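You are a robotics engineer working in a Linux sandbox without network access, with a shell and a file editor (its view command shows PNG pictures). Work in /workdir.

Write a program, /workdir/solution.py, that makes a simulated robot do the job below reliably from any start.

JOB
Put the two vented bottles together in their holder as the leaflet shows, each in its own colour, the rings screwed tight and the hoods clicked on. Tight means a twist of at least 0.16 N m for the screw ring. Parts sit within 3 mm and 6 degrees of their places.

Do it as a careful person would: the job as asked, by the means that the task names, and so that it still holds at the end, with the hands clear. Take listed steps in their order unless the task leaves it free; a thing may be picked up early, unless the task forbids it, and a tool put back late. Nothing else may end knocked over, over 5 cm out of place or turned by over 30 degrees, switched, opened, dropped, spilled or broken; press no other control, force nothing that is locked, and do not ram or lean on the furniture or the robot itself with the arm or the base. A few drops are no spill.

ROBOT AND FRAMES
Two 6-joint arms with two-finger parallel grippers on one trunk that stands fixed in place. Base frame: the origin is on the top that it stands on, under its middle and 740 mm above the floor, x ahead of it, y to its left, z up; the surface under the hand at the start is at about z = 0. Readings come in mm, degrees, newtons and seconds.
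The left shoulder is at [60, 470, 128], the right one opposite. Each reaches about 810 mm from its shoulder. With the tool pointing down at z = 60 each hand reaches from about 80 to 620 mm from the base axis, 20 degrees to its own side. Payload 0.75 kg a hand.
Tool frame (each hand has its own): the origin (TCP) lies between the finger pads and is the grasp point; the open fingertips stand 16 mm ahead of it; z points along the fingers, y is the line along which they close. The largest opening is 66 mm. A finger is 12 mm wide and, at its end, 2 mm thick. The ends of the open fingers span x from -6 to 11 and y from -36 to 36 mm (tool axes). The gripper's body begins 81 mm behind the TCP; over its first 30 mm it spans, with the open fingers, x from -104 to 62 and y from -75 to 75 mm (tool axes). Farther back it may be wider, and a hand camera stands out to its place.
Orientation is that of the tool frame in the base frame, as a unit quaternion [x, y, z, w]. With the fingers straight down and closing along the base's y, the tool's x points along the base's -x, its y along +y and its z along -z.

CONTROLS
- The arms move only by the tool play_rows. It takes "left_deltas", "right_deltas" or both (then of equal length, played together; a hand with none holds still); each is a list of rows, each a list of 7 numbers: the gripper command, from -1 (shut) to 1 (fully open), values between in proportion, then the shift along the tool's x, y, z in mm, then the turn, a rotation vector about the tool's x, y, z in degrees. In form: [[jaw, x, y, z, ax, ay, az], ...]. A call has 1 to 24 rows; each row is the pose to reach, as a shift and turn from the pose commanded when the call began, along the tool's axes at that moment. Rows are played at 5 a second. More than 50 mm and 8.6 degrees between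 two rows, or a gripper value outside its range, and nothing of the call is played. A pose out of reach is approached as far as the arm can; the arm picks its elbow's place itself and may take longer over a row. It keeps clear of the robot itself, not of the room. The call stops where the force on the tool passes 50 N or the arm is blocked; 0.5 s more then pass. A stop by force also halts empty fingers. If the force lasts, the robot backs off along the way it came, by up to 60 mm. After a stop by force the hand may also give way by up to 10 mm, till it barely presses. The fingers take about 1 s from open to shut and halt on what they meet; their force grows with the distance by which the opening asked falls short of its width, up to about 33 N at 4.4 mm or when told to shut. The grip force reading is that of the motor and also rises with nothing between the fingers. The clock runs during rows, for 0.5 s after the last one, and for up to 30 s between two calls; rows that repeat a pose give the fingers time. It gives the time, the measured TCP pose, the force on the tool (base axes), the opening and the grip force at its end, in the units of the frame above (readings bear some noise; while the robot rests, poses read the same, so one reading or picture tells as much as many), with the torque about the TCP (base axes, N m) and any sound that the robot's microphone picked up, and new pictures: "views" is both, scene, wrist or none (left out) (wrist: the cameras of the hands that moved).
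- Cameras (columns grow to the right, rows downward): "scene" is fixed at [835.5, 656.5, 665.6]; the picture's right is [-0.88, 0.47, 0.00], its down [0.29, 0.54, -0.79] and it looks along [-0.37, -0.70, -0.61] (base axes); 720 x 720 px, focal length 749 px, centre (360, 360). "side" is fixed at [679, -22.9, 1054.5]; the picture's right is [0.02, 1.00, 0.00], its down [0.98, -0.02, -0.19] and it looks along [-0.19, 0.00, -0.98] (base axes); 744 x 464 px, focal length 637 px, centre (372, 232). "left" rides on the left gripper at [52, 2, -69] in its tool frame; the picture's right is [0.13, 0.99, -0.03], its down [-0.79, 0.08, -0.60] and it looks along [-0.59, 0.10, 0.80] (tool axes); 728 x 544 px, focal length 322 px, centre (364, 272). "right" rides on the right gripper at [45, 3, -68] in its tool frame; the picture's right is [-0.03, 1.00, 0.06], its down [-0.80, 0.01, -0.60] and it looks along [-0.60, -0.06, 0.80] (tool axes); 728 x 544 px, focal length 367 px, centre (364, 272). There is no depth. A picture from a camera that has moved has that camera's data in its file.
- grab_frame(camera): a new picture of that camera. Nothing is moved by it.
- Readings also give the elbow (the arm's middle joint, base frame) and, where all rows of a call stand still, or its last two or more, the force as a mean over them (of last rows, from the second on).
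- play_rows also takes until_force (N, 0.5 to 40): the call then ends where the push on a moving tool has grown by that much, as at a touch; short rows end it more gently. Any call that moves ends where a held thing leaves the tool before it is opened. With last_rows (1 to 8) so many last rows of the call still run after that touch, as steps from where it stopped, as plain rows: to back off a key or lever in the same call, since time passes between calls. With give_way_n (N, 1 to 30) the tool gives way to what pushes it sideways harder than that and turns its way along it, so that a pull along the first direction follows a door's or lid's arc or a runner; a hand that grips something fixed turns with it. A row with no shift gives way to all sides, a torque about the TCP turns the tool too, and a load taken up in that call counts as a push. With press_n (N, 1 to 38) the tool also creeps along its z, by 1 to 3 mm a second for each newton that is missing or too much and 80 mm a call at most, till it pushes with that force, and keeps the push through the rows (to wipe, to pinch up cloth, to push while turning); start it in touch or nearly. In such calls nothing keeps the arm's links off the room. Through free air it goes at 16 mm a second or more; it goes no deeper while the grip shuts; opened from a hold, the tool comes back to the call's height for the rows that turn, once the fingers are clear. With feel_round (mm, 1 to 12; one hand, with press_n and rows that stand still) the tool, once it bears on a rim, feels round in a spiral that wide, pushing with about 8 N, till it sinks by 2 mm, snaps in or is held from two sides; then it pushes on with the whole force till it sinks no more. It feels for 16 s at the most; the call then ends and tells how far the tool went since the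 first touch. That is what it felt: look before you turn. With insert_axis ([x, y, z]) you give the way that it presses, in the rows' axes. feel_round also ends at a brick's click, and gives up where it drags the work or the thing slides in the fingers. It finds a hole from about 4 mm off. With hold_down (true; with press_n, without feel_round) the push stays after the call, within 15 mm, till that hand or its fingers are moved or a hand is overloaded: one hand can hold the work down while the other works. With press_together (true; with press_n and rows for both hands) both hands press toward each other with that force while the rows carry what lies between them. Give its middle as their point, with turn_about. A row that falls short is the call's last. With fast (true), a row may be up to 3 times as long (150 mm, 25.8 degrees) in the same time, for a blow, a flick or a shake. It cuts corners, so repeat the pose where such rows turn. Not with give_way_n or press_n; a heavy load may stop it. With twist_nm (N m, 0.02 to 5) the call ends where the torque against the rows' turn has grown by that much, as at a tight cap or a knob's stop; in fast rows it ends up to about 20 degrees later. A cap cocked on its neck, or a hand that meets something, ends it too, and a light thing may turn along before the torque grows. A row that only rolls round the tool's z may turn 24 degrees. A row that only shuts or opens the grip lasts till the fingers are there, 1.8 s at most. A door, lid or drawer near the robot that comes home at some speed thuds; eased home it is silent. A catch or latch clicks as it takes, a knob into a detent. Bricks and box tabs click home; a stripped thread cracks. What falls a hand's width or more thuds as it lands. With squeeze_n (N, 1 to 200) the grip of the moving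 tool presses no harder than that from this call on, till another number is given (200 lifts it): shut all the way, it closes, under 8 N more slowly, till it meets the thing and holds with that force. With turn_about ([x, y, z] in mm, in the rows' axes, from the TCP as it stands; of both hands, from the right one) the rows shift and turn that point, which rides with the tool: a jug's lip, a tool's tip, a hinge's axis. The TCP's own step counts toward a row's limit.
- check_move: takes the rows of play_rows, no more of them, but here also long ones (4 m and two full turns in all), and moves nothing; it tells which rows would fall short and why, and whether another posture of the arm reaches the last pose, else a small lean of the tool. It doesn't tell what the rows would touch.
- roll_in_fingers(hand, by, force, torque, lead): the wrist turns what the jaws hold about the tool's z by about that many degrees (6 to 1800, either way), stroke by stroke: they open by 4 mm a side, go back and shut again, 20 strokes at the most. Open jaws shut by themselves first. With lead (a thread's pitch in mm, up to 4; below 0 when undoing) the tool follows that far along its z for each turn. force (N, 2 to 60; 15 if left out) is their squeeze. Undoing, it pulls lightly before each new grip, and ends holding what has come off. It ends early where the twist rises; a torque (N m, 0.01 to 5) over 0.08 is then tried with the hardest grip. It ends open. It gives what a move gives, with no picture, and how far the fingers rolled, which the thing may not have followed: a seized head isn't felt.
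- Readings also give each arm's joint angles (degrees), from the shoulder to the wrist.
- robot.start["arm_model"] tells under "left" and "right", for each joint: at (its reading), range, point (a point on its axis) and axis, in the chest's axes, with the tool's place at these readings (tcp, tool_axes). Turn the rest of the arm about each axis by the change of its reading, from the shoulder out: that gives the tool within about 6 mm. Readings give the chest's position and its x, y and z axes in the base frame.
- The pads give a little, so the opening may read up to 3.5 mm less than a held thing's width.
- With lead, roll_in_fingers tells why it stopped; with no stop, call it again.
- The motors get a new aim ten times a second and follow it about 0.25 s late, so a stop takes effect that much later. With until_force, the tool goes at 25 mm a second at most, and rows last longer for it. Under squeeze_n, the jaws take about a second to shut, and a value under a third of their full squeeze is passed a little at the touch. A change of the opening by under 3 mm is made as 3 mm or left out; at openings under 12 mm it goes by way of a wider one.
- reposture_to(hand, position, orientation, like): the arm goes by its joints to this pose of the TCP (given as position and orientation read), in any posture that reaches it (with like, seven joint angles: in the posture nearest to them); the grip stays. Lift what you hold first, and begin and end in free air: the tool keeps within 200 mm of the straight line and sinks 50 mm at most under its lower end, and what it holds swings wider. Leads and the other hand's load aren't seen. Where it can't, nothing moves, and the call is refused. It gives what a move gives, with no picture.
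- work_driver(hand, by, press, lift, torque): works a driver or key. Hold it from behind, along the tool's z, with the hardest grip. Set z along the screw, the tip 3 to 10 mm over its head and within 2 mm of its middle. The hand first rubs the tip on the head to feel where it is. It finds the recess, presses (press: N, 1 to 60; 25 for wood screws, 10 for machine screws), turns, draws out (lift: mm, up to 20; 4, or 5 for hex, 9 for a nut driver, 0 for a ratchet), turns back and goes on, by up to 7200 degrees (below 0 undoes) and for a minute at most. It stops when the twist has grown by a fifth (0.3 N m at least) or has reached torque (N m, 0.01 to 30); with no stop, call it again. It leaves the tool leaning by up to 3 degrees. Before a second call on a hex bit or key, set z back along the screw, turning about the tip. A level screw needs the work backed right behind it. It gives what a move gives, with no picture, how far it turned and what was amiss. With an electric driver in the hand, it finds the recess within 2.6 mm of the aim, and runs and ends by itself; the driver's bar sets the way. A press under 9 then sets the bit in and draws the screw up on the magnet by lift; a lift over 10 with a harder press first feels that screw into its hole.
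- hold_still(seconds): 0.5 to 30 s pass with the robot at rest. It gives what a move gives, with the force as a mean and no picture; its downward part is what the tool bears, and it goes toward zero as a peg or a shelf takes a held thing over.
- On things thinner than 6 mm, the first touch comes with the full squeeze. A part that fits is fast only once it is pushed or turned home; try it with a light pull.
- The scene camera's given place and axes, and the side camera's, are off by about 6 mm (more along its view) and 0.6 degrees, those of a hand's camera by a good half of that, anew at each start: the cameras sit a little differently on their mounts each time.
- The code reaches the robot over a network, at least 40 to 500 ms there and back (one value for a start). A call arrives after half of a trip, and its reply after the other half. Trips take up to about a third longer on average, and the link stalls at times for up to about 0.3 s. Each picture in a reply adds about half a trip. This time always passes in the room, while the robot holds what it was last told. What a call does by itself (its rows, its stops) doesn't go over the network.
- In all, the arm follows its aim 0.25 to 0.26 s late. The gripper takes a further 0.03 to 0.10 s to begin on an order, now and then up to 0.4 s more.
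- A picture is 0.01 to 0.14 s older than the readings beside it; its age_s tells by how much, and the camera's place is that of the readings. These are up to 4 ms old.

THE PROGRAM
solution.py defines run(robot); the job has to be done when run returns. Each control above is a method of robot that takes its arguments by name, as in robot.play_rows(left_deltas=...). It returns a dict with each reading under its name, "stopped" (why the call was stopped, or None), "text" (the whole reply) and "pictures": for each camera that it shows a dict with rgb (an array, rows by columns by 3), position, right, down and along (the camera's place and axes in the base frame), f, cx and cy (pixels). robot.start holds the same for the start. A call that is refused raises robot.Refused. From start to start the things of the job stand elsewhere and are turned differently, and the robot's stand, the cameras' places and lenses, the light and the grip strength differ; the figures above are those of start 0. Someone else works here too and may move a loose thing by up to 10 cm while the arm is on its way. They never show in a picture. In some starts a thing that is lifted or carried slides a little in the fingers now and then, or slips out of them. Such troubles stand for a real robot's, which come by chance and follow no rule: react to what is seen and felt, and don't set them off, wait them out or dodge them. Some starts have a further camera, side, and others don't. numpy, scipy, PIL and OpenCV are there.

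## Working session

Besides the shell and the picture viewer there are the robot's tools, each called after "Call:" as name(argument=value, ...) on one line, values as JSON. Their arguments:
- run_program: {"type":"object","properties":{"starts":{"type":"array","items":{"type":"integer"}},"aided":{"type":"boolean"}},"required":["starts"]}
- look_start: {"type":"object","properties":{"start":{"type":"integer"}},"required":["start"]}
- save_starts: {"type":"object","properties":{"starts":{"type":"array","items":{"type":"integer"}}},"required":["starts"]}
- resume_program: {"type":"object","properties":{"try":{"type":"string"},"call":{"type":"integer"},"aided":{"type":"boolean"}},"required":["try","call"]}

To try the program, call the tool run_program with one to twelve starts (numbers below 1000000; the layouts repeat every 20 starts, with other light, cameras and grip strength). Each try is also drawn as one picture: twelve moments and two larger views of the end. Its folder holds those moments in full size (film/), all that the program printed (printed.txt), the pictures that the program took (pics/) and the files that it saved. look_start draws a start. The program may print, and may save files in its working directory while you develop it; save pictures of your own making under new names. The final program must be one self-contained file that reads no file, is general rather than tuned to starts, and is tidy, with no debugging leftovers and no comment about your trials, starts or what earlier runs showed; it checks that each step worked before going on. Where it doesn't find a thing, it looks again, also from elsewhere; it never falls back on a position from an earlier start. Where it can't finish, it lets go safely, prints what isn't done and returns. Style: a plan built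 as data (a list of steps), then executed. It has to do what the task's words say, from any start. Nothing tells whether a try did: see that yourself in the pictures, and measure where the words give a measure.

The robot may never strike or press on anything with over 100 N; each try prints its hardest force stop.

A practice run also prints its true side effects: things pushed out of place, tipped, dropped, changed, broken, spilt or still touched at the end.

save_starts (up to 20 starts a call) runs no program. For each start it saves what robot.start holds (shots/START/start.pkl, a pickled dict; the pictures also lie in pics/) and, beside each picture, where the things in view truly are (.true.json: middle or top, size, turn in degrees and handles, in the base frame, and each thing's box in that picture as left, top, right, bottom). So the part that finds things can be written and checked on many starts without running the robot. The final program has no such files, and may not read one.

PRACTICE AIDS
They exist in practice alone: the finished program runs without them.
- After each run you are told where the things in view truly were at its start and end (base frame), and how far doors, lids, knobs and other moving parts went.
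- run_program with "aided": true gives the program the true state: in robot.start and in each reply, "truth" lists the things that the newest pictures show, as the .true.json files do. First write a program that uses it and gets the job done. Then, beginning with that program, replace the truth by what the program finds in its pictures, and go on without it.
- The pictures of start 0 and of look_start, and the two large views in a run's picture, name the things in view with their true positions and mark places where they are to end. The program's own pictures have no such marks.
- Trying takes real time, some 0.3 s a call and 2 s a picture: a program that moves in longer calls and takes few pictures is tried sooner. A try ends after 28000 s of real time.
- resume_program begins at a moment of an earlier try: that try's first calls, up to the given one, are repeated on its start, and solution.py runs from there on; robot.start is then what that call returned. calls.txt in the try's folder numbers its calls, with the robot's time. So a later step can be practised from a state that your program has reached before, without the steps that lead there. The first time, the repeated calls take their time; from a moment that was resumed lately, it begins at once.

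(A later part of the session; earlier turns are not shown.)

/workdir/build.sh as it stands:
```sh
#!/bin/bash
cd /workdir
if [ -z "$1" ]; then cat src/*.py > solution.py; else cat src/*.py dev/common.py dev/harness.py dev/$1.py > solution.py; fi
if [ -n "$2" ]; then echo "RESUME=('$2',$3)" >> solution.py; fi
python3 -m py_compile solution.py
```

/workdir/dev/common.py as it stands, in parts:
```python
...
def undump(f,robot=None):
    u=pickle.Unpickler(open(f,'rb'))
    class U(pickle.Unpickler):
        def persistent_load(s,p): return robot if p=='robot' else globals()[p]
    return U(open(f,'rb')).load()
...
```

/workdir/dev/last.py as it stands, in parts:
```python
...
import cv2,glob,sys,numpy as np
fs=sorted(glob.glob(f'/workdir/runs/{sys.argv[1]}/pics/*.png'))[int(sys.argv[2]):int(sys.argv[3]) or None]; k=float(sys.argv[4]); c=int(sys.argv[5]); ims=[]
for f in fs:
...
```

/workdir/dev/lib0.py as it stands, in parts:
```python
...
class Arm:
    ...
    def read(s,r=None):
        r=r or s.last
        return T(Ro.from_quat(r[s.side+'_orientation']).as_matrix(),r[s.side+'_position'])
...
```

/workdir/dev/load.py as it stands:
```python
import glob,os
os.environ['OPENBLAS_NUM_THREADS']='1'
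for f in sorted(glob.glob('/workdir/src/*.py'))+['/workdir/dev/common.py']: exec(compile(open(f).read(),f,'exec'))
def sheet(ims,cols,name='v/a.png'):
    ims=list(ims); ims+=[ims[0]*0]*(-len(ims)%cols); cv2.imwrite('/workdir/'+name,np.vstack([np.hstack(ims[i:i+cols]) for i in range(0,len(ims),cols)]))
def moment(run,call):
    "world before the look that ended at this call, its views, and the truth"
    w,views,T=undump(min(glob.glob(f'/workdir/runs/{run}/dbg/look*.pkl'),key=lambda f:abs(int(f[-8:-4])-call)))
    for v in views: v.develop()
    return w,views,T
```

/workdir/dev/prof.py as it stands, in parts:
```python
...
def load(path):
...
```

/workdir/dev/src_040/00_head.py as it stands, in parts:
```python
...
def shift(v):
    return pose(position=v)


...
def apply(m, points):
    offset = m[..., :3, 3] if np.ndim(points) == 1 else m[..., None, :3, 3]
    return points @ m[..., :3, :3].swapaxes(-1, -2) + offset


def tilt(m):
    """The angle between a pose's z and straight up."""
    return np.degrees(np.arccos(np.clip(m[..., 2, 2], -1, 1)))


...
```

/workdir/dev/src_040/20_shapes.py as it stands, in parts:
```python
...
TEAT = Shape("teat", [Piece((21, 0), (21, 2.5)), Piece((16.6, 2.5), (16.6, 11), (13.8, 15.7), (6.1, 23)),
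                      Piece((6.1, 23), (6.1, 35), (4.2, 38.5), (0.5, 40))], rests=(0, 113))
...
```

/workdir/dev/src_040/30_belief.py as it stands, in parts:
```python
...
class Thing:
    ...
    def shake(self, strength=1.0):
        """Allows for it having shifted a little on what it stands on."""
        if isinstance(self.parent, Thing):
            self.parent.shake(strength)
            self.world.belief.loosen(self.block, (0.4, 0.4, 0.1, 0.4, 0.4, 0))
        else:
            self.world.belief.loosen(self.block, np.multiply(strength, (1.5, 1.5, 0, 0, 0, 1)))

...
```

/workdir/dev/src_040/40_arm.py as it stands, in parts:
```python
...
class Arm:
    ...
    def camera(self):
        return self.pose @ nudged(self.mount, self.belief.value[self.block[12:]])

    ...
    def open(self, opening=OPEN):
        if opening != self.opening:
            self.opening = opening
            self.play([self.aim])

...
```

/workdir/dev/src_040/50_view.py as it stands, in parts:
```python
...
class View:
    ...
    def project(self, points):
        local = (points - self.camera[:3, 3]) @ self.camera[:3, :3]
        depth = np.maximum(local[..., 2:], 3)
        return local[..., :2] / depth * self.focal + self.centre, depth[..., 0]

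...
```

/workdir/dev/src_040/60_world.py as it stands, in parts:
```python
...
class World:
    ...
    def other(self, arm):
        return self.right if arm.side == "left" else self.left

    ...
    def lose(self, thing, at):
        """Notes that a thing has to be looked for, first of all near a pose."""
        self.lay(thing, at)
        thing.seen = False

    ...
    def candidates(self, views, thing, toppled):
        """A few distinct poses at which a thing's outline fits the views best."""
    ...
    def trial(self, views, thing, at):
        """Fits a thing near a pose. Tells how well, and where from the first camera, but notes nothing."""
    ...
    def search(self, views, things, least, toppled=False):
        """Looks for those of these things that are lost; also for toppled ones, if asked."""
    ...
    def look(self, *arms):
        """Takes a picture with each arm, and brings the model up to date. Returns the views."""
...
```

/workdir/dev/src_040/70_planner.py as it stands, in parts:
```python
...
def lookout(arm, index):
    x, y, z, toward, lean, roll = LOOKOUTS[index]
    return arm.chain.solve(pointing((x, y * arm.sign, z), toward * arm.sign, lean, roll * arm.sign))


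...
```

View /workdir/v/a.png

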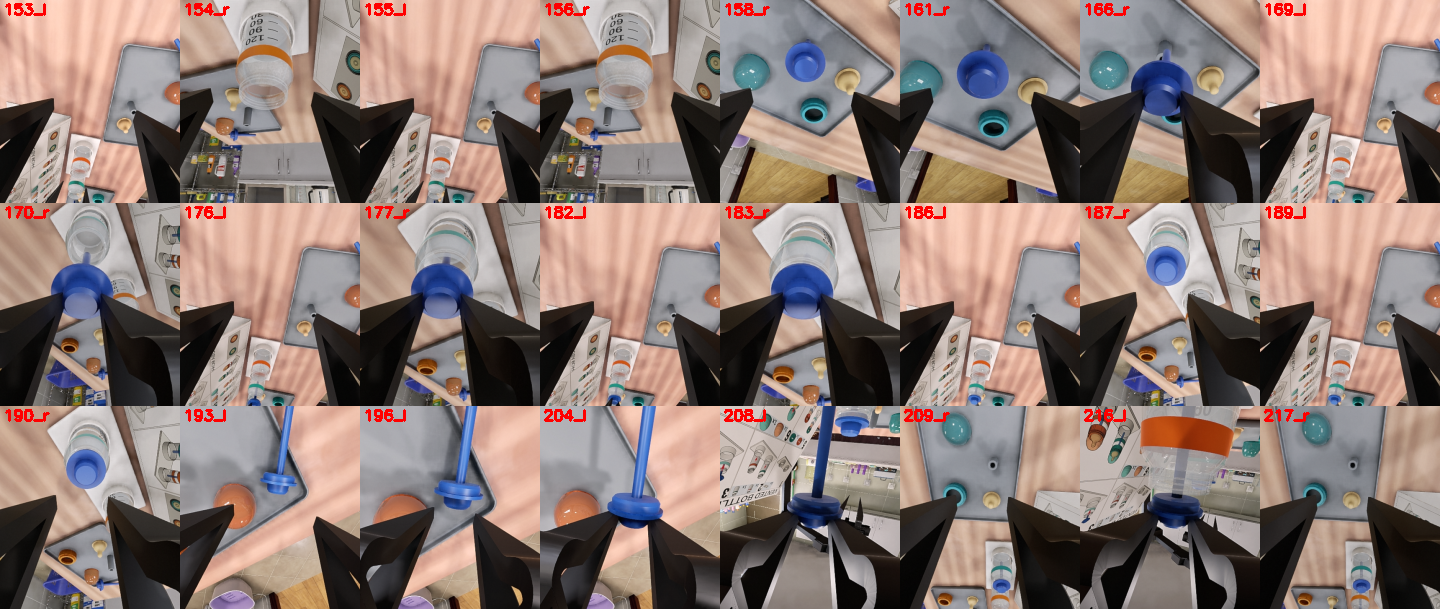

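```bash
cd /workdir && ls runs/041_start153/pics/*.png | xargs -n1 basename | sort -n | awk -F_ '$1>262&&$1<312' | tr '\n' ' '; cat > dev/pics.py <<'E'
"pics.py RUN a b scale cols: the program's pictures with numbers a..b -> v/a.png"
import cv2,glob,sys,numpy as np
n=lambda f:int(f.split('/')[-1].split('_')[0])
fs=[f for f in sorted(glob.glob(f'/workdir/runs/{sys.argv[1]}/pics/*.png'),key=n) if int(sys.argv[2])<=n(f)<=int(sys.argv[3])]; k=float(sys.argv[4]); c=int(sys.argv[5]); ims=[]
for f in fs:
    im=cv2.resize(cv2.imread(f),(int(728*k),int(544*k)),interpolation=cv2.INTER_AREA); cv2.putText(im,f.split('/')[-1][:5],(3,14),0,.5,(0,0,255),2); ims.append(im)
ims+=[ims[0]*0]*(-len(ims)%c); cv2.imwrite('/workdir/v/a.png',np.vstack([np.hstack(ims[i:i+c]) for i in range(0,len(ims),c)]))
E
python3 dev/pics.py 041_start153 275 305 0.65 3
```

```text
267_left.png 268_right.png 273_left.png 274_right.png 275_left.png 276_right.png 279_left.png 281_left.png 291_left.png 301_left.png 305_left.png 308_left.png 311_right.png 
```

View /workdir/v/a.png

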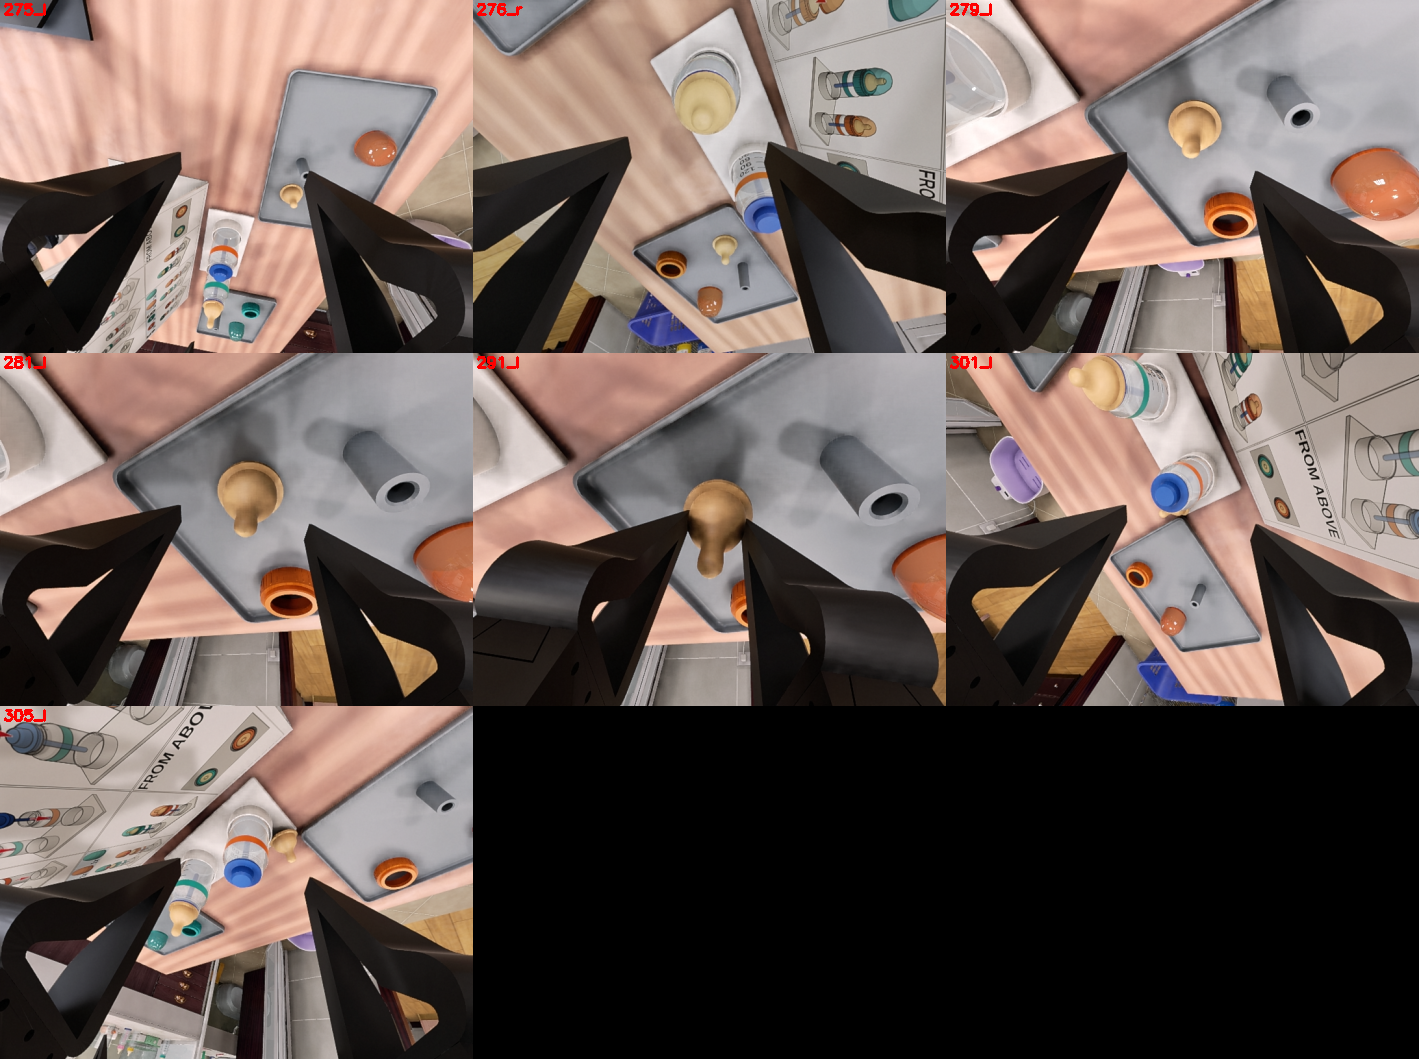

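```bash
cd /workdir && for d in runs/0[12-9]*_start*; do case $d in runs/024*) continue;; esac; f=$d/my.txt; [ -f $f ] || f=$d/printed.txt; awk -v d=$d '/==/{s=$0} /Trouble.*left the tool/{print d, s, "|", $1}' $f 2>/dev/null; done | cut -c1-120; cat dev/e13.py; ./build.sh e9
```

```text
runs/017_start15 243 == fit the left vent t=481 wall=798 | 251
runs/017_start15 254 == fit the left vent t=499 wall=821 | 262
runs/021_start31 355 == fit the left ring t=0 wall=0 | 370
runs/021_start31 430 == fit the left ring t=696 wall=300 | 523
runs/031_start90 136 == fit the right vent t=298 wall=783 | 150
runs/041_start153  | Trouble:
LOST=[]
def experiment(robot):
    job=load_job(robot); steps=plan(job)
    def logged(text,act):
        dump(job,'dbg/job%04d.pkl'%robot.n); say('==',text,'t=%.0f wall=%.0f'%(robot.t,time.time()-robot.t0))
        if time.time()-robot.t0>3300: raise SystemError('too long')
        try: act()
        except Trouble as t:
            LOST.append('not to be found' in str(t))
            if sum(LOST)>1: raise SystemError(str(t))
            raise
    for s in steps: s.act=partial(logged,s.text,s.act)
    execute(robot,job,steps)

RNG=np.random.default_rng(ST); DROPS={(ST%10),(ST*3+5)%10}; CARRY=[0]; DONE=set()
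@wrap(Arm,'follow')
def _(old,a,path,free=True):
    p=a.held
    if p and id(p) not in DONE and norm(a.tool_at(path[-1])[:2,3]-a.pose[:2,3])>60:
        DONE.add(id(p)); CARRY[0]+=1
        if CARRY[0]-1 in DROPS:
            k=int(RNG.uniform(.05,.8)*len(path))+1; old(a,path[:k],False); w=a.reading('width'); say('DROP',p,p.middle.round())
            a.open(min(66,w+10)); a.play([a.aim]*3); a.opening=0; a.play([a.aim]*8)
            say('DROPPED',[(t['centre'],t['tilt']) for t in SPY.last if NAME.get(t['name'])==p.shape.name]); a.aim_known=False
            raise Trouble('the held thing left the tool')
    old(a,path,free)
```

```bash
cd /workdir && sed -i 's/DROPS={(ST%10),(ST\*3+5)%10};/DROPS=set() if ST<1000 else {ST%10,(ST+3)%10,(ST+7)%10};/' dev/e13.py && ./build.sh e13
```

```text
(no output)
```

Call:
run_program(starts=[153,2000,2001,2002,2004,2005,2006,2008,2009,2017], aided=true)

```text
start 153: the program ran to its end; ended at 1088 s after 647 calls; force stops 0; side effects: none; picture: runs/042_start153/film.png
truly, at the start (base frame, mm): twin bottle holder middle [453.0, -45.0, 10.0], turned 86.0 degrees; vented bottle middle [518.0, 271.0, 47.0], turned -48.0 degrees; vent tube middle [391.0, -328.0, 41.0], turned -20.0 degrees; latex teat middle [412.0, -242.0, 18.0], turned 86.0 degrees; vented bottle middle [386.0, -394.0, 47.0], turned -6.0 degrees; vent tube middle [575.0, 360.0, 14.0], turned 49.0 degrees; latex teat middle [502.0, 161.0, 18.0], turned 115.0 degrees; screw ring middle [496.0, -260.0, 8.0], turned 116.0 degrees; bottle hood middle [471.0, -387.0, 18.0], turned 77.0 degrees; screw ring middle [607.0, 154.0, 8.0], turned 43.0 degrees; bottle hood middle [599.0, 280.0, 18.0], turned -116.0 degrees; leaflet middle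 [231.0, -44.0, 126.0], turned 85.0 degrees; bottle parts tray middle [451.0, -331.0, 18.0], turned 86.0 degrees
truly, at the end (base frame, mm): twin bottle holder middle [447.0, -41.0, 10.0], turned 87.0 degrees; vented bottle middle [445.0, -98.0, 52.0], turned 24.0 degrees; vent tube middle [445.0, -99.0, 73.0], turned 132.0 degrees; latex teat middle [445.0, -99.0, 125.0], turned -82.0 degrees; vented bottle middle [450.0, 17.0, 52.0], turned 106.0 degrees; vent tube middle [451.0, 16.0, 73.0], turned 83.0 degrees; latex teat middle [450.0, 16.0, 125.0], turned -142.0 degrees; screw ring middle [445.0, -98.0, 104.0], turned -100.0 degrees; bottle hood middle [445.0, -98.0, 130.0], turned 119.0 degrees; screw ring middle [450.0, 17.0, 104.0], turned 166.0 degrees; bottle hood middle [450.0, 17.0, 130.0], turned -134.0 degrees; bottle parts tray middle [451.0, -331.0, 18.0], turned 86.0 degrees; bottle parts tray middle [557.0, 228.0, 18.0], turned 95.0 degrees; leaflet middle [231.0, -44.0, 126.0], turned 85.0 degrees

start 2000: the program ran to its end; ended at 1323 s after 793 calls; force stops 0; side effects: none; picture: runs/042_start2000/film.png
truly, at the start (base frame, mm): twin bottle holder middle [401.0, -3.0, 16.0], turned 92.0 degrees; vented bottle middle [432.0, -402.0, 53.0], turned 85.0 degrees; vent tube middle [399.0, -286.0, 47.0], turned -90.0 degrees; latex teat middle [416.0, -212.0, 24.0], turned -33.0 degrees; vented bottle middle [375.0, 376.0, 53.0], turned -94.0 degrees; vent tube middle [392.0, 269.0, 47.0], turned 108.0 degrees; latex teat middle [369.0, 196.0, 24.0], turned 92.0 degrees; screw ring middle [490.0, -233.0, 14.0], turned -124.0 degrees; bottle hood middle [483.0, -333.0, 24.0], turned 113.0 degrees; screw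 ring middle [471.0, 233.0, 14.0], turned -98.0 degrees; bottle hood middle [469.0, 374.0, 24.0], turned 67.0 degrees; leaflet middle [185.0, 54.0, 132.0], turned 89.0 degrees; bottle parts tray middle [411.0, 283.0, 24.0], turned 92.0 degrees; bottle parts tray middle [460.0, -300.0, 24.0], turned 95.0 degrees
truly, at the end (base frame, mm): twin bottle holder middle [390.0, 3.0, 16.0], turned 91.0 degrees; vented bottle middle [391.0, -55.0, 58.0], turned 70.0 degrees; vent tube middle [391.0, -55.0, 79.0], turned -55.0 degrees; latex teat middle [391.0, -55.0, 130.0], turned 18.0 degrees; vented bottle middle [390.0, 62.0, 58.0], turned -24.0 degrees; vent tube middle [390.0, 62.0, 79.0], turned 178.0 degrees; latex teat middle [390.0, 63.0, 130.0], turned -165.0 degrees; screw ring middle [391.0, -55.0, 110.0], turned 5.0 degrees; bottle hood middle [391.0, -55.0, 135.0], turned 163.0 degrees; screw ring middle [390.0, 62.0, 110.0], turned 83.0 degrees; bottle hood middle [390.0, 62.0, 135.0], turned 55.0 degrees; bottle parts tray middle [411.0, 283.0, 24.0], turned 92.0 degrees; bottle parts tray middle [460.0, -300.0, 24.0], turned 95.0 degrees; leaflet middle [185.0, 54.0, 132.0], turned 89.0 degrees

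start 2001: the program ran to its end; ended at 1411 s after 780 calls; force stops 0; side effects: none; picture: runs/042_start2001/film.png
truly, at the start (base frame, mm): twin bottle holder middle [381.0, -38.0, 8.0], turned 97.0 degrees; vented bottle middle [443.0, -393.0, 43.0], turned -134.0 degrees; vent tube middle [460.0, -327.0, 36.0], turned 153.0 degrees; latex teat middle [412.0, -257.0, 15.0], turned -153.0 degrees; vented bottle middle [317.0, 317.0, 43.0], turned -48.0 degrees; vent tube middle [312.0, 250.0, 36.0], turned -132.0 degrees; latex teat middle [323.0, 171.0, 15.0], turned 97.0 degrees; screw ring middle [387.0, 169.0, 6.0], turned -142.0 degrees; bottle hood middle [516.0, -373.0, 15.0], turned 155.0 degrees; screw ring middle [522.0, -269.0, 6.0], turned 117.0 degrees; bottle hood middle [484.0, 293.0, 12.0], turned -17.0 degrees; leaflet middle [164.0, 1.0, 125.0], turned 96.0 degrees; bottle parts tray middle [355.0, 255.0, 16.0], turned 97.0 degrees
truly, at the end (base frame, mm): twin bottle holder middle [380.0, -38.0, 8.0], turned 97.0 degrees; vented bottle middle [386.0, -92.0, 47.0], turned -173.0 degrees; vent tube middle [386.0, -92.0, 66.0], turned 140.0 degrees; latex teat middle [386.0, -92.0, 115.0], turned -91.0 degrees; vented bottle middle [375.0, 16.0, 47.0], turned -84.0 degrees; vent tube middle [376.0, 16.0, 66.0], turned 120.0 degrees; latex teat middle [376.0, 16.0, 115.0], turned -35.0 degrees; screw ring middle [386.0, -92.0, 95.0], turned 85.0 degrees; bottle hood middle [386.0, -92.0, 119.0], turned 159.0 degrees; screw ring middle [375.0, 16.0, 95.0], turned -77.0 degrees; bottle hood middle [375.0, 16.0, 119.0], turned -24.0 degrees; bottle parts tray middle [479.0, -331.0, 16.0], turned 103.0 degrees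; bottle parts tray middle [352.0, 253.0, 16.0], turned 98.0 degrees; leaflet middle [164.0, 1.0, 125.0], turned 96.0 degrees

start 2002: the program ran to its end; ended at 1119 s after 692 calls; force stops 0; side effects: none; picture: runs/042_start2002/film.png
truly, at the start (base frame, mm): twin bottle holder middle [428.0, -8.0, 6.0], turned 84.0 degrees; vented bottle middle [464.0, 340.0, 41.0], turned -122.0 degrees; vent tube middle [419.0, -291.0, 34.0], turned 93.0 degrees; latex teat middle [409.0, -233.0, 13.0], turned 60.0 degrees; vented bottle middle [372.0, -369.0, 41.0], turned -149.0 degrees; vent tube middle [376.0, 299.0, 5.0], turned 96.0 degrees; latex teat middle [427.0, 199.0, 13.0], turned 84.0 degrees; screw ring middle [493.0, 214.0, 4.0], turned -101.0 degrees; bottle hood middle [454.0, -372.0, 13.0], turned -13.0 degrees; screw ring middle [487.0, -261.0, 4.0], turned 119.0 degrees; bottle hood middle [626.0, 265.0, 9.0], turned -147.0 degrees; leaflet middle [200.0, -31.0, 123.0], turned 94.0 degrees; bottle parts tray middle [449.0, -320.0, 14.0], turned 77.0 degrees; bottle parts tray middle [477.0, 273.0, 14.0], turned 84.0 degrees
truly, at the end (base frame, mm): twin bottle holder middle [423.0, -9.0, 6.0], turned 83.0 degrees; vented bottle middle [416.0, -63.0, 45.0], turned 34.0 degrees; vent tube middle [416.0, -63.0, 64.0], turned -76.0 degrees; latex teat middle [416.0, -63.0, 113.0], turned -74.0 degrees; vented bottle middle [429.0, 45.0, 45.0], turned 36.0 degrees; vent tube middle [429.0, 46.0, 64.0], turned -142.0 degrees; latex teat middle [429.0, 46.0, 113.0], turned -99.0 degrees; screw ring middle [416.0, -63.0, 93.0], turned -120.0 degrees; bottle hood middle [416.0, -63.0, 117.0], turned 21.0 degrees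; screw ring middle [429.0, 45.0, 93.0], turned -27.0 degrees; bottle hood middle [429.0, 45.0, 117.0], turned 20.0 degrees; bottle parts tray middle [449.0, -319.0, 14.0], turned 77.0 degrees; bottle parts tray middle [477.0, 273.0, 14.0], turned 84.0 degrees; leaflet middle [200.0, -31.0, 123.0], turned 94.0 degrees

start 2004: the program ran to its end; ended at 509 s after 185 calls; force stops 0; side effects: vb bottle orange was dropped, not set down; picture: runs/042_start2004/film.png
truly, at the start (base frame, mm): twin bottle holder middle [429.0, 20.0, 13.0], turned 95.0 degrees; vented bottle middle [470.0, -333.0, 51.0], turned 129.0 degrees; vent tube middle [466.0, -246.0, 44.0], turned 21.0 degrees; latex teat middle [470.0, -190.0, 21.0], turned -118.0 degrees; vented bottle middle [387.0, 383.0, 51.0], turned -52.0 degrees; vent tube middle [396.0, 321.0, 44.0], turned 34.0 degrees; latex teat middle [399.0, 249.0, 21.0], turned -8.0 degrees; screw ring middle [567.0, -208.0, 11.0], turned 88.0 degrees; bottle hood middle [474.0, 380.0, 21.0], turned 131.0 degrees; screw ring middle [479.0, 258.0, 11.0], turned -152.0 degrees; bottle hood middle [572.0, -305.0, 21.0], turned -101.0 degrees; bottle parts tray middle [434.0, 313.0, 22.0], turned 97.0 degrees; leaflet middle [209.0, 47.0, 129.0], turned 101.0 degrees; bottle parts tray middle [523.0, -268.0, 22.0], turned 87.0 degrees
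truly, at the end (base frame, mm): twin bottle holder middle [403.0, 5.0, 13.0], turned 97.0 degrees; vented bottle middle [409.0, -54.0, 57.0], turned 149.0 degrees; vent tube middle [466.0, -246.0, 44.0], turned 21.0 degrees; latex teat middle [470.0, -190.0, 21.0], turned -118.0 degrees; vented bottle middle [413.0, 275.0, 28.0], turned -80.0 degrees; vent tube middle [390.0, 332.0, 14.0], turned 20.0 degrees; latex teat middle [396.0, 232.0, 21.0], turned -11.0 degrees; screw ring middle [567.0, -208.0, 11.0], turned 88.0 degrees; bottle hood middle [473.0, 380.0, 21.0], turned 131.0 degrees; screw ring middle [499.0, 256.0, 11.0], turned -157.0 degrees; bottle hood middle [572.0, -305.0, 21.0], turned -102.0 degrees; bottle parts tray middle [434.0, 313.0, 22.0], turned 97.0 degrees; bottle parts tray middle [523.0, -268.0, 22.0], turned 87.0 degrees; leaflet middle [209.0, 47.0, 129.0], turned 101.0 degrees

start 2005: the program ran to its end; ended at 1090 s after 397 calls; force stops 0; side effects: vb vent teal on the floor; picture: runs/042_start2005/film.png
truly, at the start (base frame, mm): twin bottle holder middle [530.0, -80.0, 13.0], turned -108.0 degrees; vented bottle middle [433.0, -452.0, 49.0], turned -117.0 degrees; vent tube middle [453.0, -375.0, 43.0], turned -16.0 degrees; latex teat middle [468.0, -276.0, 21.0], turned -21.0 degrees; vented bottle middle [514.0, 326.0, 49.0], turned 118.0 degrees; vent tube middle [438.0, 249.0, 14.0], turned -121.0 degrees; latex teat middle [477.0, 168.0, 21.0], turned 87.0 degrees; screw ring middle [558.0, 213.0, 12.0], turned -29.0 degrees; bottle hood middle [578.0, 279.0, 21.0], turned 109.0 degrees; screw ring middle [547.0, -308.0, 12.0], turned -91.0 degrees; bottle hood middle [535.0, -422.0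, 21.0], turned 109.0 degrees
truly, at the end (base frame, mm): twin bottle holder middle [427.0, -7.0, 13.0], turned -94.0 degrees; vented bottle middle [422.0, -62.0, 54.0], turned -107.0 degrees; vent tube middle [861.0, 229.0, -729.0], turned -171.0 degrees; latex teat middle [468.0, -276.0, 21.0], turned -21.0 degrees; vented bottle middle [431.0, 48.0, 54.0], turned 67.0 degrees; vent tube middle [438.0, 249.0, 14.0], turned -121.0 degrees; latex teat middle [477.0, 168.0, 21.0], turned 87.0 degrees; screw ring middle [558.0, 213.0, 12.0], turned -29.0 degrees; bottle hood middle [578.0, 279.0, 21.0], turned 109.0 degrees; screw ring middle [547.0, -308.0, 12.0], turned -91.0 degrees; bottle hood middle [535.0, -422.0, 21.0], turned 109.0 degrees; bottle parts tray middle [504.0, -361.0, 21.0], turned 85.0 degrees; leaflet middle [264.0, -14.0, 131.0], turned 92.0 degrees; bottle parts tray middle [524.0, 247.0, 21.0], turned 87.0 degrees

start 2006: the program ran to its end; ended at 1469 s after 717 calls; force stops 0; side effects: none; picture: runs/042_start2006/film.png
truly, at the start (base frame, mm): twin bottle holder middle [413.0, -51.0, 7.0], turned 86.0 degrees; vented bottle middle [411.0, -459.0, 43.0], turned -133.0 degrees; vent tube middle [403.0, -347.0, 36.0], turned -168.0 degrees; latex teat middle [388.0, -284.0, 15.0], turned 96.0 degrees; vented bottle middle [394.0, 272.0, 43.0], turned 24.0 degrees; vent tube middle [555.0, 255.0, 10.0], turned 38.0 degrees; latex teat middle [403.0, 153.0, 15.0], turned 86.0 degrees; screw ring middle [460.0, 179.0, 5.0], turned 12.0 degrees; bottle hood middle [483.0, 295.0, 15.0], turned -168.0 degrees; screw ring middle [464.0, -296.0, 5.0], turned -57.0 degrees; bottle hood middle [509.0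, -388.0, 15.0], turned 68.0 degrees; leaflet middle [182.0, -92.0, 124.0], turned 81.0 degrees; bottle parts tray middle [451.0, 232.0, 15.0], turned 86.0 degrees; bottle parts tray middle [441.0, -361.0, 15.0], turned 96.0 degrees
truly, at the end (base frame, mm): twin bottle holder middle [402.0, -47.0, 7.0], turned 87.0 degrees; vented bottle middle [399.0, -104.0, 48.0], turned -109.0 degrees; vent tube middle [399.0, -104.0, 67.0], turned -157.0 degrees; latex teat middle [399.0, -104.0, 117.0], turned 112.0 degrees; vented bottle middle [405.0, 9.0, 48.0], turned -58.0 degrees; vent tube middle [405.0, 10.0, 67.0], turned -104.0 degrees; latex teat middle [405.0, 10.0, 117.0], turned 5.0 degrees; screw ring middle [399.0, -104.0, 97.0], turned -96.0 degrees; bottle hood middle [399.0, -104.0, 122.0], turned -143.0 degrees; screw ring middle [405.0, 9.0, 97.0], turned 146.0 degrees; bottle hood middle [405.0, 9.0, 122.0], turned 155.0 degrees; bottle parts tray middle [441.0, -361.0, 15.0], turned 96.0 degrees; bottle parts tray middle [451.0, 232.0, 15.0], turned 86.0 degrees; leaflet middle [182.0, -92.0, 124.0], turned 81.0 degrees

start 2008: the program ran to its end; ended at 956 s after 387 calls; force stops 0; side effects: none; picture: runs/042_start2008/film.png
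truly, at the start (base frame, mm): twin bottle holder middle [414.0, -69.0, 9.0], turned 85.0 degrees; vented bottle middle [488.0, 313.0, 44.0], turned -27.0 degrees; vent tube middle [387.0, -346.0, 38.0], turned -93.0 degrees; latex teat middle [376.0, -273.0, 17.0], turned 85.0 degrees; vented bottle middle [364.0, -413.0, 44.0], turned -108.0 degrees; vent tube middle [439.0, 271.0, 10.0], turned -18.0 degrees; latex teat middle [443.0, 192.0, 17.0], turned -156.0 degrees; screw ring middle [523.0, 198.0, 8.0], turned -165.0 degrees; bottle hood middle [580.0, 288.0, 17.0], turned -41.0 degrees; screw ring middle [458.0, -335.0, 8.0], turned 135.0 degrees; bottle hood middle [438.0, -404.0, 17.0], turned -167.0 degrees; bottle parts tray middle [410.0, -355.0, 17.0], turned 85.0 degrees; leaflet middle [193.0, -27.0, 127.0], turned 84.0 degrees
truly, at the end (base frame, mm): twin bottle holder middle [355.0, -14.0, 9.0], turned 89.0 degrees; vented bottle middle [354.0, -67.0, 48.0], turned -43.0 degrees; vent tube middle [354.0, -67.0, 67.0], turned -48.0 degrees; latex teat middle [355.0, -67.0, 115.0], turned 113.0 degrees; vented bottle middle [357.0, 40.0, 48.0], turned -146.0 degrees; vent tube middle [357.0, 39.0, 67.0], turned -18.0 degrees; latex teat middle [450.0, 93.0, 5.0], turned -85.0 degrees; screw ring middle [523.0, 198.0, 8.0], turned -165.0 degrees; bottle hood middle [580.0, 288.0, 17.0], turned -41.0 degrees; screw ring middle [458.0, -335.0, 8.0], turned 135.0 degrees; bottle hood middle [438.0, -404.0, 17.0], turned -167.0 degrees; bottle parts tray middle [410.0, -355.0, 17.0], turned 85.0 degrees; bottle parts tray middle [499.0, 230.0, 17.0], turned 75.0 degrees; leaflet middle [193.0, -27.0, 127.0], turned 84.0 degrees

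start 2009: the program ran to its end; ended at 1212 s after 375 calls; force stops 0; side effects: vb vent teal was dropped, not set down; picture: runs/042_start2009/film.png
truly, at the start (base frame, mm): twin bottle holder middle [477.0, -16.0, 11.0], turned 96.0 degrees; vented bottle middle [470.0, 369.0, 49.0], turned 100.0 degrees; vent tube middle [509.0, -308.0, 42.0], turned -165.0 degrees; latex teat middle [539.0, -199.0, 19.0], turned -172.0 degrees; vented bottle middle [516.0, -371.0, 49.0], turned 127.0 degrees; vent tube middle [397.0, 243.0, 42.0], turned -125.0 degrees; latex teat middle [443.0, 195.0, 19.0], turned 72.0 degrees; screw ring middle [483.0, 252.0, 10.0], turned 98.0 degrees; bottle hood middle [625.0, -355.0, 19.0], turned 141.0 degrees; screw ring middle [613.0, -227.0, 10.0], turned -26.0 degrees; bottle hood middle [598.0, 376.0, 15.0], turned 142.0 degrees; leaflet middle [252.0, -62.0, 128.0], turned 96.0 degrees; bottle parts tray middle [466.0, 270.0, 20.0], turned 108.0 degrees
truly, at the end (base frame, mm): twin bottle holder middle [418.0, -6.0, 11.0], turned 93.0 degrees; vented bottle middle [421.0, -64.0, 54.0], turned 0.0 degrees; vent tube middle [515.0, -268.0, 36.0], turned -159.0 degrees; latex teat middle [539.0, -199.0, 19.0], turned -172.0 degrees; vented bottle middle [416.0, 54.0, 54.0], turned 115.0 degrees; vent tube middle [397.0, 243.0, 42.0], turned -125.0 degrees; latex teat middle [443.0, 195.0, 19.0], turned 72.0 degrees; screw ring middle [483.0, 252.0, 10.0], turned 98.0 degrees; bottle hood middle [625.0, -355.0, 19.0], turned 141.0 degrees; screw ring middle [613.0, -227.0, 10.0], turned -26.0 degrees; bottle hood middle [598.0, 376.0, 15.0], turned 142.0 degrees; bottle parts tray middle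 [573.0, -291.0, 20.0], turned 95.0 degrees; leaflet middle [252.0, -62.0, 128.0], turned 96.0 degrees; bottle parts tray middle [466.0, 270.0, 20.0], turned 108.0 degrees

start 2017: the program ran to its end; ended at 885 s after 306 calls; force stops 0; side effects: vb bottle teal on the floor; picture: runs/042_start2017/film.png
truly, at the start (base frame, mm): twin bottle holder middle [429.0, 56.0, 8.0], turned 96.0 degrees; vented bottle middle [372.0, 423.0, 43.0], turned 116.0 degrees; vent tube middle [492.0, -205.0, 37.0], turned -147.0 degrees; latex teat middle [466.0, -151.0, 16.0], turned -1.0 degrees; vented bottle middle [452.0, -302.0, 43.0], turned 172.0 degrees; vent tube middle [395.0, 314.0, 37.0], turned 4.0 degrees; latex teat middle [395.0, 262.0, 16.0], turned 101.0 degrees; screw ring middle [487.0, 277.0, 7.0], turned -105.0 degrees; bottle hood middle [531.0, -282.0, 16.0], turned 100.0 degrees; screw ring middle [553.0, -203.0, 7.0], turned -12.0 degrees; bottle hood middle [495.0, 365.0, 16.0], turned 97.0 degrees; leaflet middle [211.0, 88.0, 126.0], turned 90.0 degrees; bottle parts tray middle [439.0, 335.0, 16.0], turned 98.0 degrees
truly, at the end (base frame, mm): twin bottle holder middle [369.0, 17.0, 8.0], turned 89.0 degrees; vented bottle middle [1256.0, 586.0, -721.0], turned -42.0 degrees; vent tube middle [492.0, -205.0, 37.0], turned -147.0 degrees; latex teat middle [466.0, -151.0, 16.0], turned -1.0 degrees; vented bottle middle [452.0, -302.0, 43.0], turned 172.0 degrees; vent tube middle [395.0, 314.0, 37.0], turned 4.0 degrees; latex teat middle [395.0, 262.0, 16.0], turned 101.0 degrees; screw ring middle [487.0, 277.0, 7.0], turned -105.0 degrees; bottle hood middle [531.0, -282.0, 16.0], turned 100.0 degrees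; screw ring middle [553.0, -203.0, 7.0], turned -12.0 degrees; bottle hood middle [495.0, 365.0, 16.0], turned 97.0 degrees; bottle parts tray middle [439.0, 335.0, 16.0], turned 98.0 degrees; bottle parts tray middle [515.0, -224.0, 16.0], turned 90.0 degrees; leaflet middle [211.0, 88.0, 126.0], turned 90.0 degrees
```

```bash
cd /workdir; for d in runs/042_start*; do echo "--- ${d##*_}"; grep 'DROP\|Trouble' $d/my.txt | grep -v '^Trouble\|raise\|left the tool' | sed 's/Trouble: //; s/the //g' | cut -c1-70 | awk '{k=$0; sub(/^[0-9]+ /,"",k); if(k!=l) printf "%s; ", $0; l=k} END{print ""}' | sed 's/\.0//g; s/  */ /g' | cut -c1-520; done
```

```text
--- start153
226 latex teat has moved; 
--- start2000
84 DROP teal bottle [ 460 -302 169]; 87 DROPPED [([387, -248, 31], 90), ([375, 376, 53], 0)]; 276 DROP blue vent [418 109 192]; 279 DROPPED [([392, -54, 79], 0), ([421, 303, 17], 76)]; 525 DROP orange ring [473 228 34]; 528 DROPPED [([392, -56, 110], 0), ([471, 229, 14], 0)]; 
--- start2001
58 holder has moved; 120 DROP orange bottle [335 292 177]; 123 DROPPED [([381, -49, 47], 0), ([330, 297, 43], 0)]; 242 DROP latex teat [ 425 -228 60]; 245 DROPPED [([429, -224, 21], 21), ([321, 169, 15], 0)]; 555 DROP teal hood [ 499 -213 118]; 558 DROPPED [([548, -321, 18], 113), ([484, 293, 12], 0)]; 626 teal hood does not go in; 630 no posture to seat teal hood; 
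--- start2002
150 DROP blue vent [384 -58 191]; 153 DROPPED [([383, -52, 68], 10), ([376, 299, 5], 73)]; 283 DROP latex teat [393 58 191]; 286 DROPPED [([377, -49, 113], 0), ([392, 60, 113], 0)]; 599 DROP orange hood [473 95 164]; 602 DROPPED [([378, -48, 117], 0), ([635, 79, 9], 0)]; 
--- start2004
107 DROP orange bottle [424 260 163]; 110 DROPPED [([409, -54, 57], 0), ([413, 275, 28], 90)]; 124 no posture to take orange bottle; 
--- start2005
172 DROP blue vent [ 468 -123 191]; 175 DROPPED [([861, 229, -729], 76), ([438, 249, 14], 83)]; 288 blue vent is not to be found; <run_path>.blue vent is not to be found; 
--- start2006
177 DROP blue vent [373 44 230]; 180 DROPPED [([359, -67, 67], 0), ([359, 49, 74], 6)]; 262 latex teat has moved; 306 DROP teal ring [448 48 134]; 309 DROPPED [([499, 85, 12], 27), ([464, -296, 5], 0)]; 604 DROP orange hood [ 509 -349 97]; 607 DROPPED [([359, -67, 122], 0), ([466, -319, 17], 113)]; 
--- start2008
59 holder has moved; 124 DROP orange bottle [421 -58 178]; 127 DROPPED [([354, -65, 48], 0), ([459, -167, 19], 90)]; 307 DROP latex teat [385 52 170]; 310 DROPPED [([355, -67, 115], 0), ([450, 93, 5], 114)]; 326 no posture to take latex teat; 
--- start2009
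73 teal bottle has moved; 153 DROP blue vent [ 512 -270 119]; 156 DROPPED [([515, -268, 36], 36), ([397, 243, 42], 0)]; 268 blue vent is not to be found; <run_path>.blue vent is not to be found; 
--- start2017
80 DROP teal bottle [403 29 146]; 83 DROPPED [([1256, 586, -721], 90), ([452, -302, 43], 0)]; 196 teal bottle is not to be found; <run_path>.teal bottle is not to be found; 
```

```bash
cd /workdir/dev && grep -n "def undump" -A14 common.py; grep "== fit the .* teat" ../runs/042_start153/my.txt; cat ../runs/041_start153/pics/305_left.json | head -c 600; cat > q12.py <<'E'
"replay 041_start153's search with the model of 042_start153"
from load import *
import json,re
class Rob:
    def grab_frame(s,camera):
        j=json.load(open(s.f+'.json')); j['rgb']=cv2.imread(s.f+'.png')[...,::-1].copy(); return {'pictures':{camera:j}}
def state(names):
    c=int(re.search(r'(\d+) == fit the left teat',open('../runs/042_start153/my.txt').read()).group(1))
    r=Rob(); job=undump('../runs/042_start153/dbg/job%04d.pkl'%c,r); w=job.world; x=job.stacks['left'].parts[TEAT]
    w.lose(x,shift((440,90,150))); w.holder.shake(4); views=[]
    for n in names:
        r.f='../runs/041_start153/pics/'+n; a=w.left if 'left' in n else w.right; o=w.other(a); o.angles=lookout(o,-1); a.reply=dict(a.reply); a.reply[a.side+'_width']=66
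        views+=w.look(a)
    return job,w,x,views
if __name__=='__main__':
    job,w,x,views=state(sys.argv[1:]); print(w.holder.middle,w.holder.evidence)
    for toppled in (False,True):
        t0=time.time()
        for at in w.candidates(views,x,toppled):
            m,sa=w.trial(views,x,at); p=views[0].camera@sa; print(toppled,apply(at,x.shape.middle).round(),tilt(at).round(),'%.2f'%m,apply(p,x.shape.middle).round(),tilt(p).round())
        print(time.time()-t0)
    ims=[]
    for v in views:
        u,_=v.project(w.holder.middle+(60,81,12)); f=lambda im:cv2.resize(cv2.getRectSubPix(im,(110,110),tuple(map(float,u))),None,fx=3,fy=3)
        ims+=[f(v.rgb.clip(0,255).astype(np.uint8)[...,::-1].copy()),f(cv2.cvtColor(v.tints['latex'],cv2.COLOR_GRAY2BGR))]
    sheet(ims[::2]+ims[1::2],len(views))
E
python3 q12.py 301_left 305_left 308_left
```

```text
12:def undump(f,robot=None):
13-    u=pickle.Unpickler(open(f,'rb'))
14-    class U(pickle.Unpickler):
15-        def persistent_load(s,p): return robot if p=='robot' else globals()[p]
16-    return U(open(f,'rb')).load()
17-def overlay(w,v,k=1,things=None):
18-    v.aim(); im=cv2.resize(np.ascontiguousarray(v.rgb.clip(0,255).astype(np.uint8)[...,::-1]),None,fx=k,fy=k,interpolation=cv2.INTER_CUBIC if k>1 else cv2.INTER_AREA)
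19-    S=[s for t in w.in_sight for s in v.silhouettes(t,t.pose)]; free=v.free()
20-    cs,_=cv2.findContours(cv2.resize(free.astype(np.uint8),None,fx=k,fy=k),cv2.RETR_LIST,cv2.CHAIN_APPROX_SIMPLE); cv2.drawContours(im,cs,-1,(255,0,255),1)
21-    for o in [o for t in things or w.in_sight for o,_ in v.outlines(t,t.pose,S).values()]+[v.fingertips()]:
22-        if len(o.points)<2: continue
23-        m,q=v.measure(o,3)
24-        for p,a,b in zip(v.project(o.points)[0],m,q):
25-            if v.shows(p,free) or o.tint=="dark": cv2.circle(im,((p+.5)*k-.5).round().astype(int).tolist(),0 if k<.7 else 1,(0,255,0) if abs(a)<1.5 and b>.5 else (0,0,255),-1)
26-    return im
222 == fit the right teat t=467 wall=957
227 == fit the right teat t=483 wall=972
257 == fit the left teat t=523 wall=1039
{"position": [299.7, 168.6, 268.2], "right": [0.6842, 0.7164, -0.1364], "down": [0.58, -0.4211, 0.6974], "along": [0.4421, -0.5563, -0.7036], "f": 325.5, "cx": 364.0, "cy": 272.0, "age_s": 0.034}[394.4 -16.4  14.0] Evidence(shown=0.9305555555555556, found=np.float64(0.8412726129310001), clear=np.float64(0.20821608501185426))
False [447.0  61.0  18.0] 0.0 0.40 [447.0  61.0  17.0] 1.0
False [720.0 -80.0  18.0] 0.0 0.00 [715.0 -79.0  17.0] 0.0
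False [ 648.0 -248.0   18.0] 0.0 0.00 [ 647.0 -244.0   18.0] 0.0
False [708.0 -50.0  18.0] 0.0 0.11 [712.0 -48.0  18.0] 1.0
False [440.0  90.0 170.0] 0.0 0.03 [440.0  90.0 170.0] 0.0
0.7723946571350098
True [456.0  58.0  10.0] 113.0 0.44 [457.0  58.0  10.0] 117.0
True [447.0  61.0  18.0] 0.0 0.40 [447.0  61.0  17.0] 1.0
True [444.0  55.0  10.0] 113.0 0.34 [443.0  55.0   9.0] 115.0
True [447.0  67.0  10.0] 113.0 0.28 [445.0  67.0  11.0] 114.0
True [440.0  90.0 170.0] 0.0 0.03 [440.0  90.0 170.0] 0.0
6.461824417114258
```

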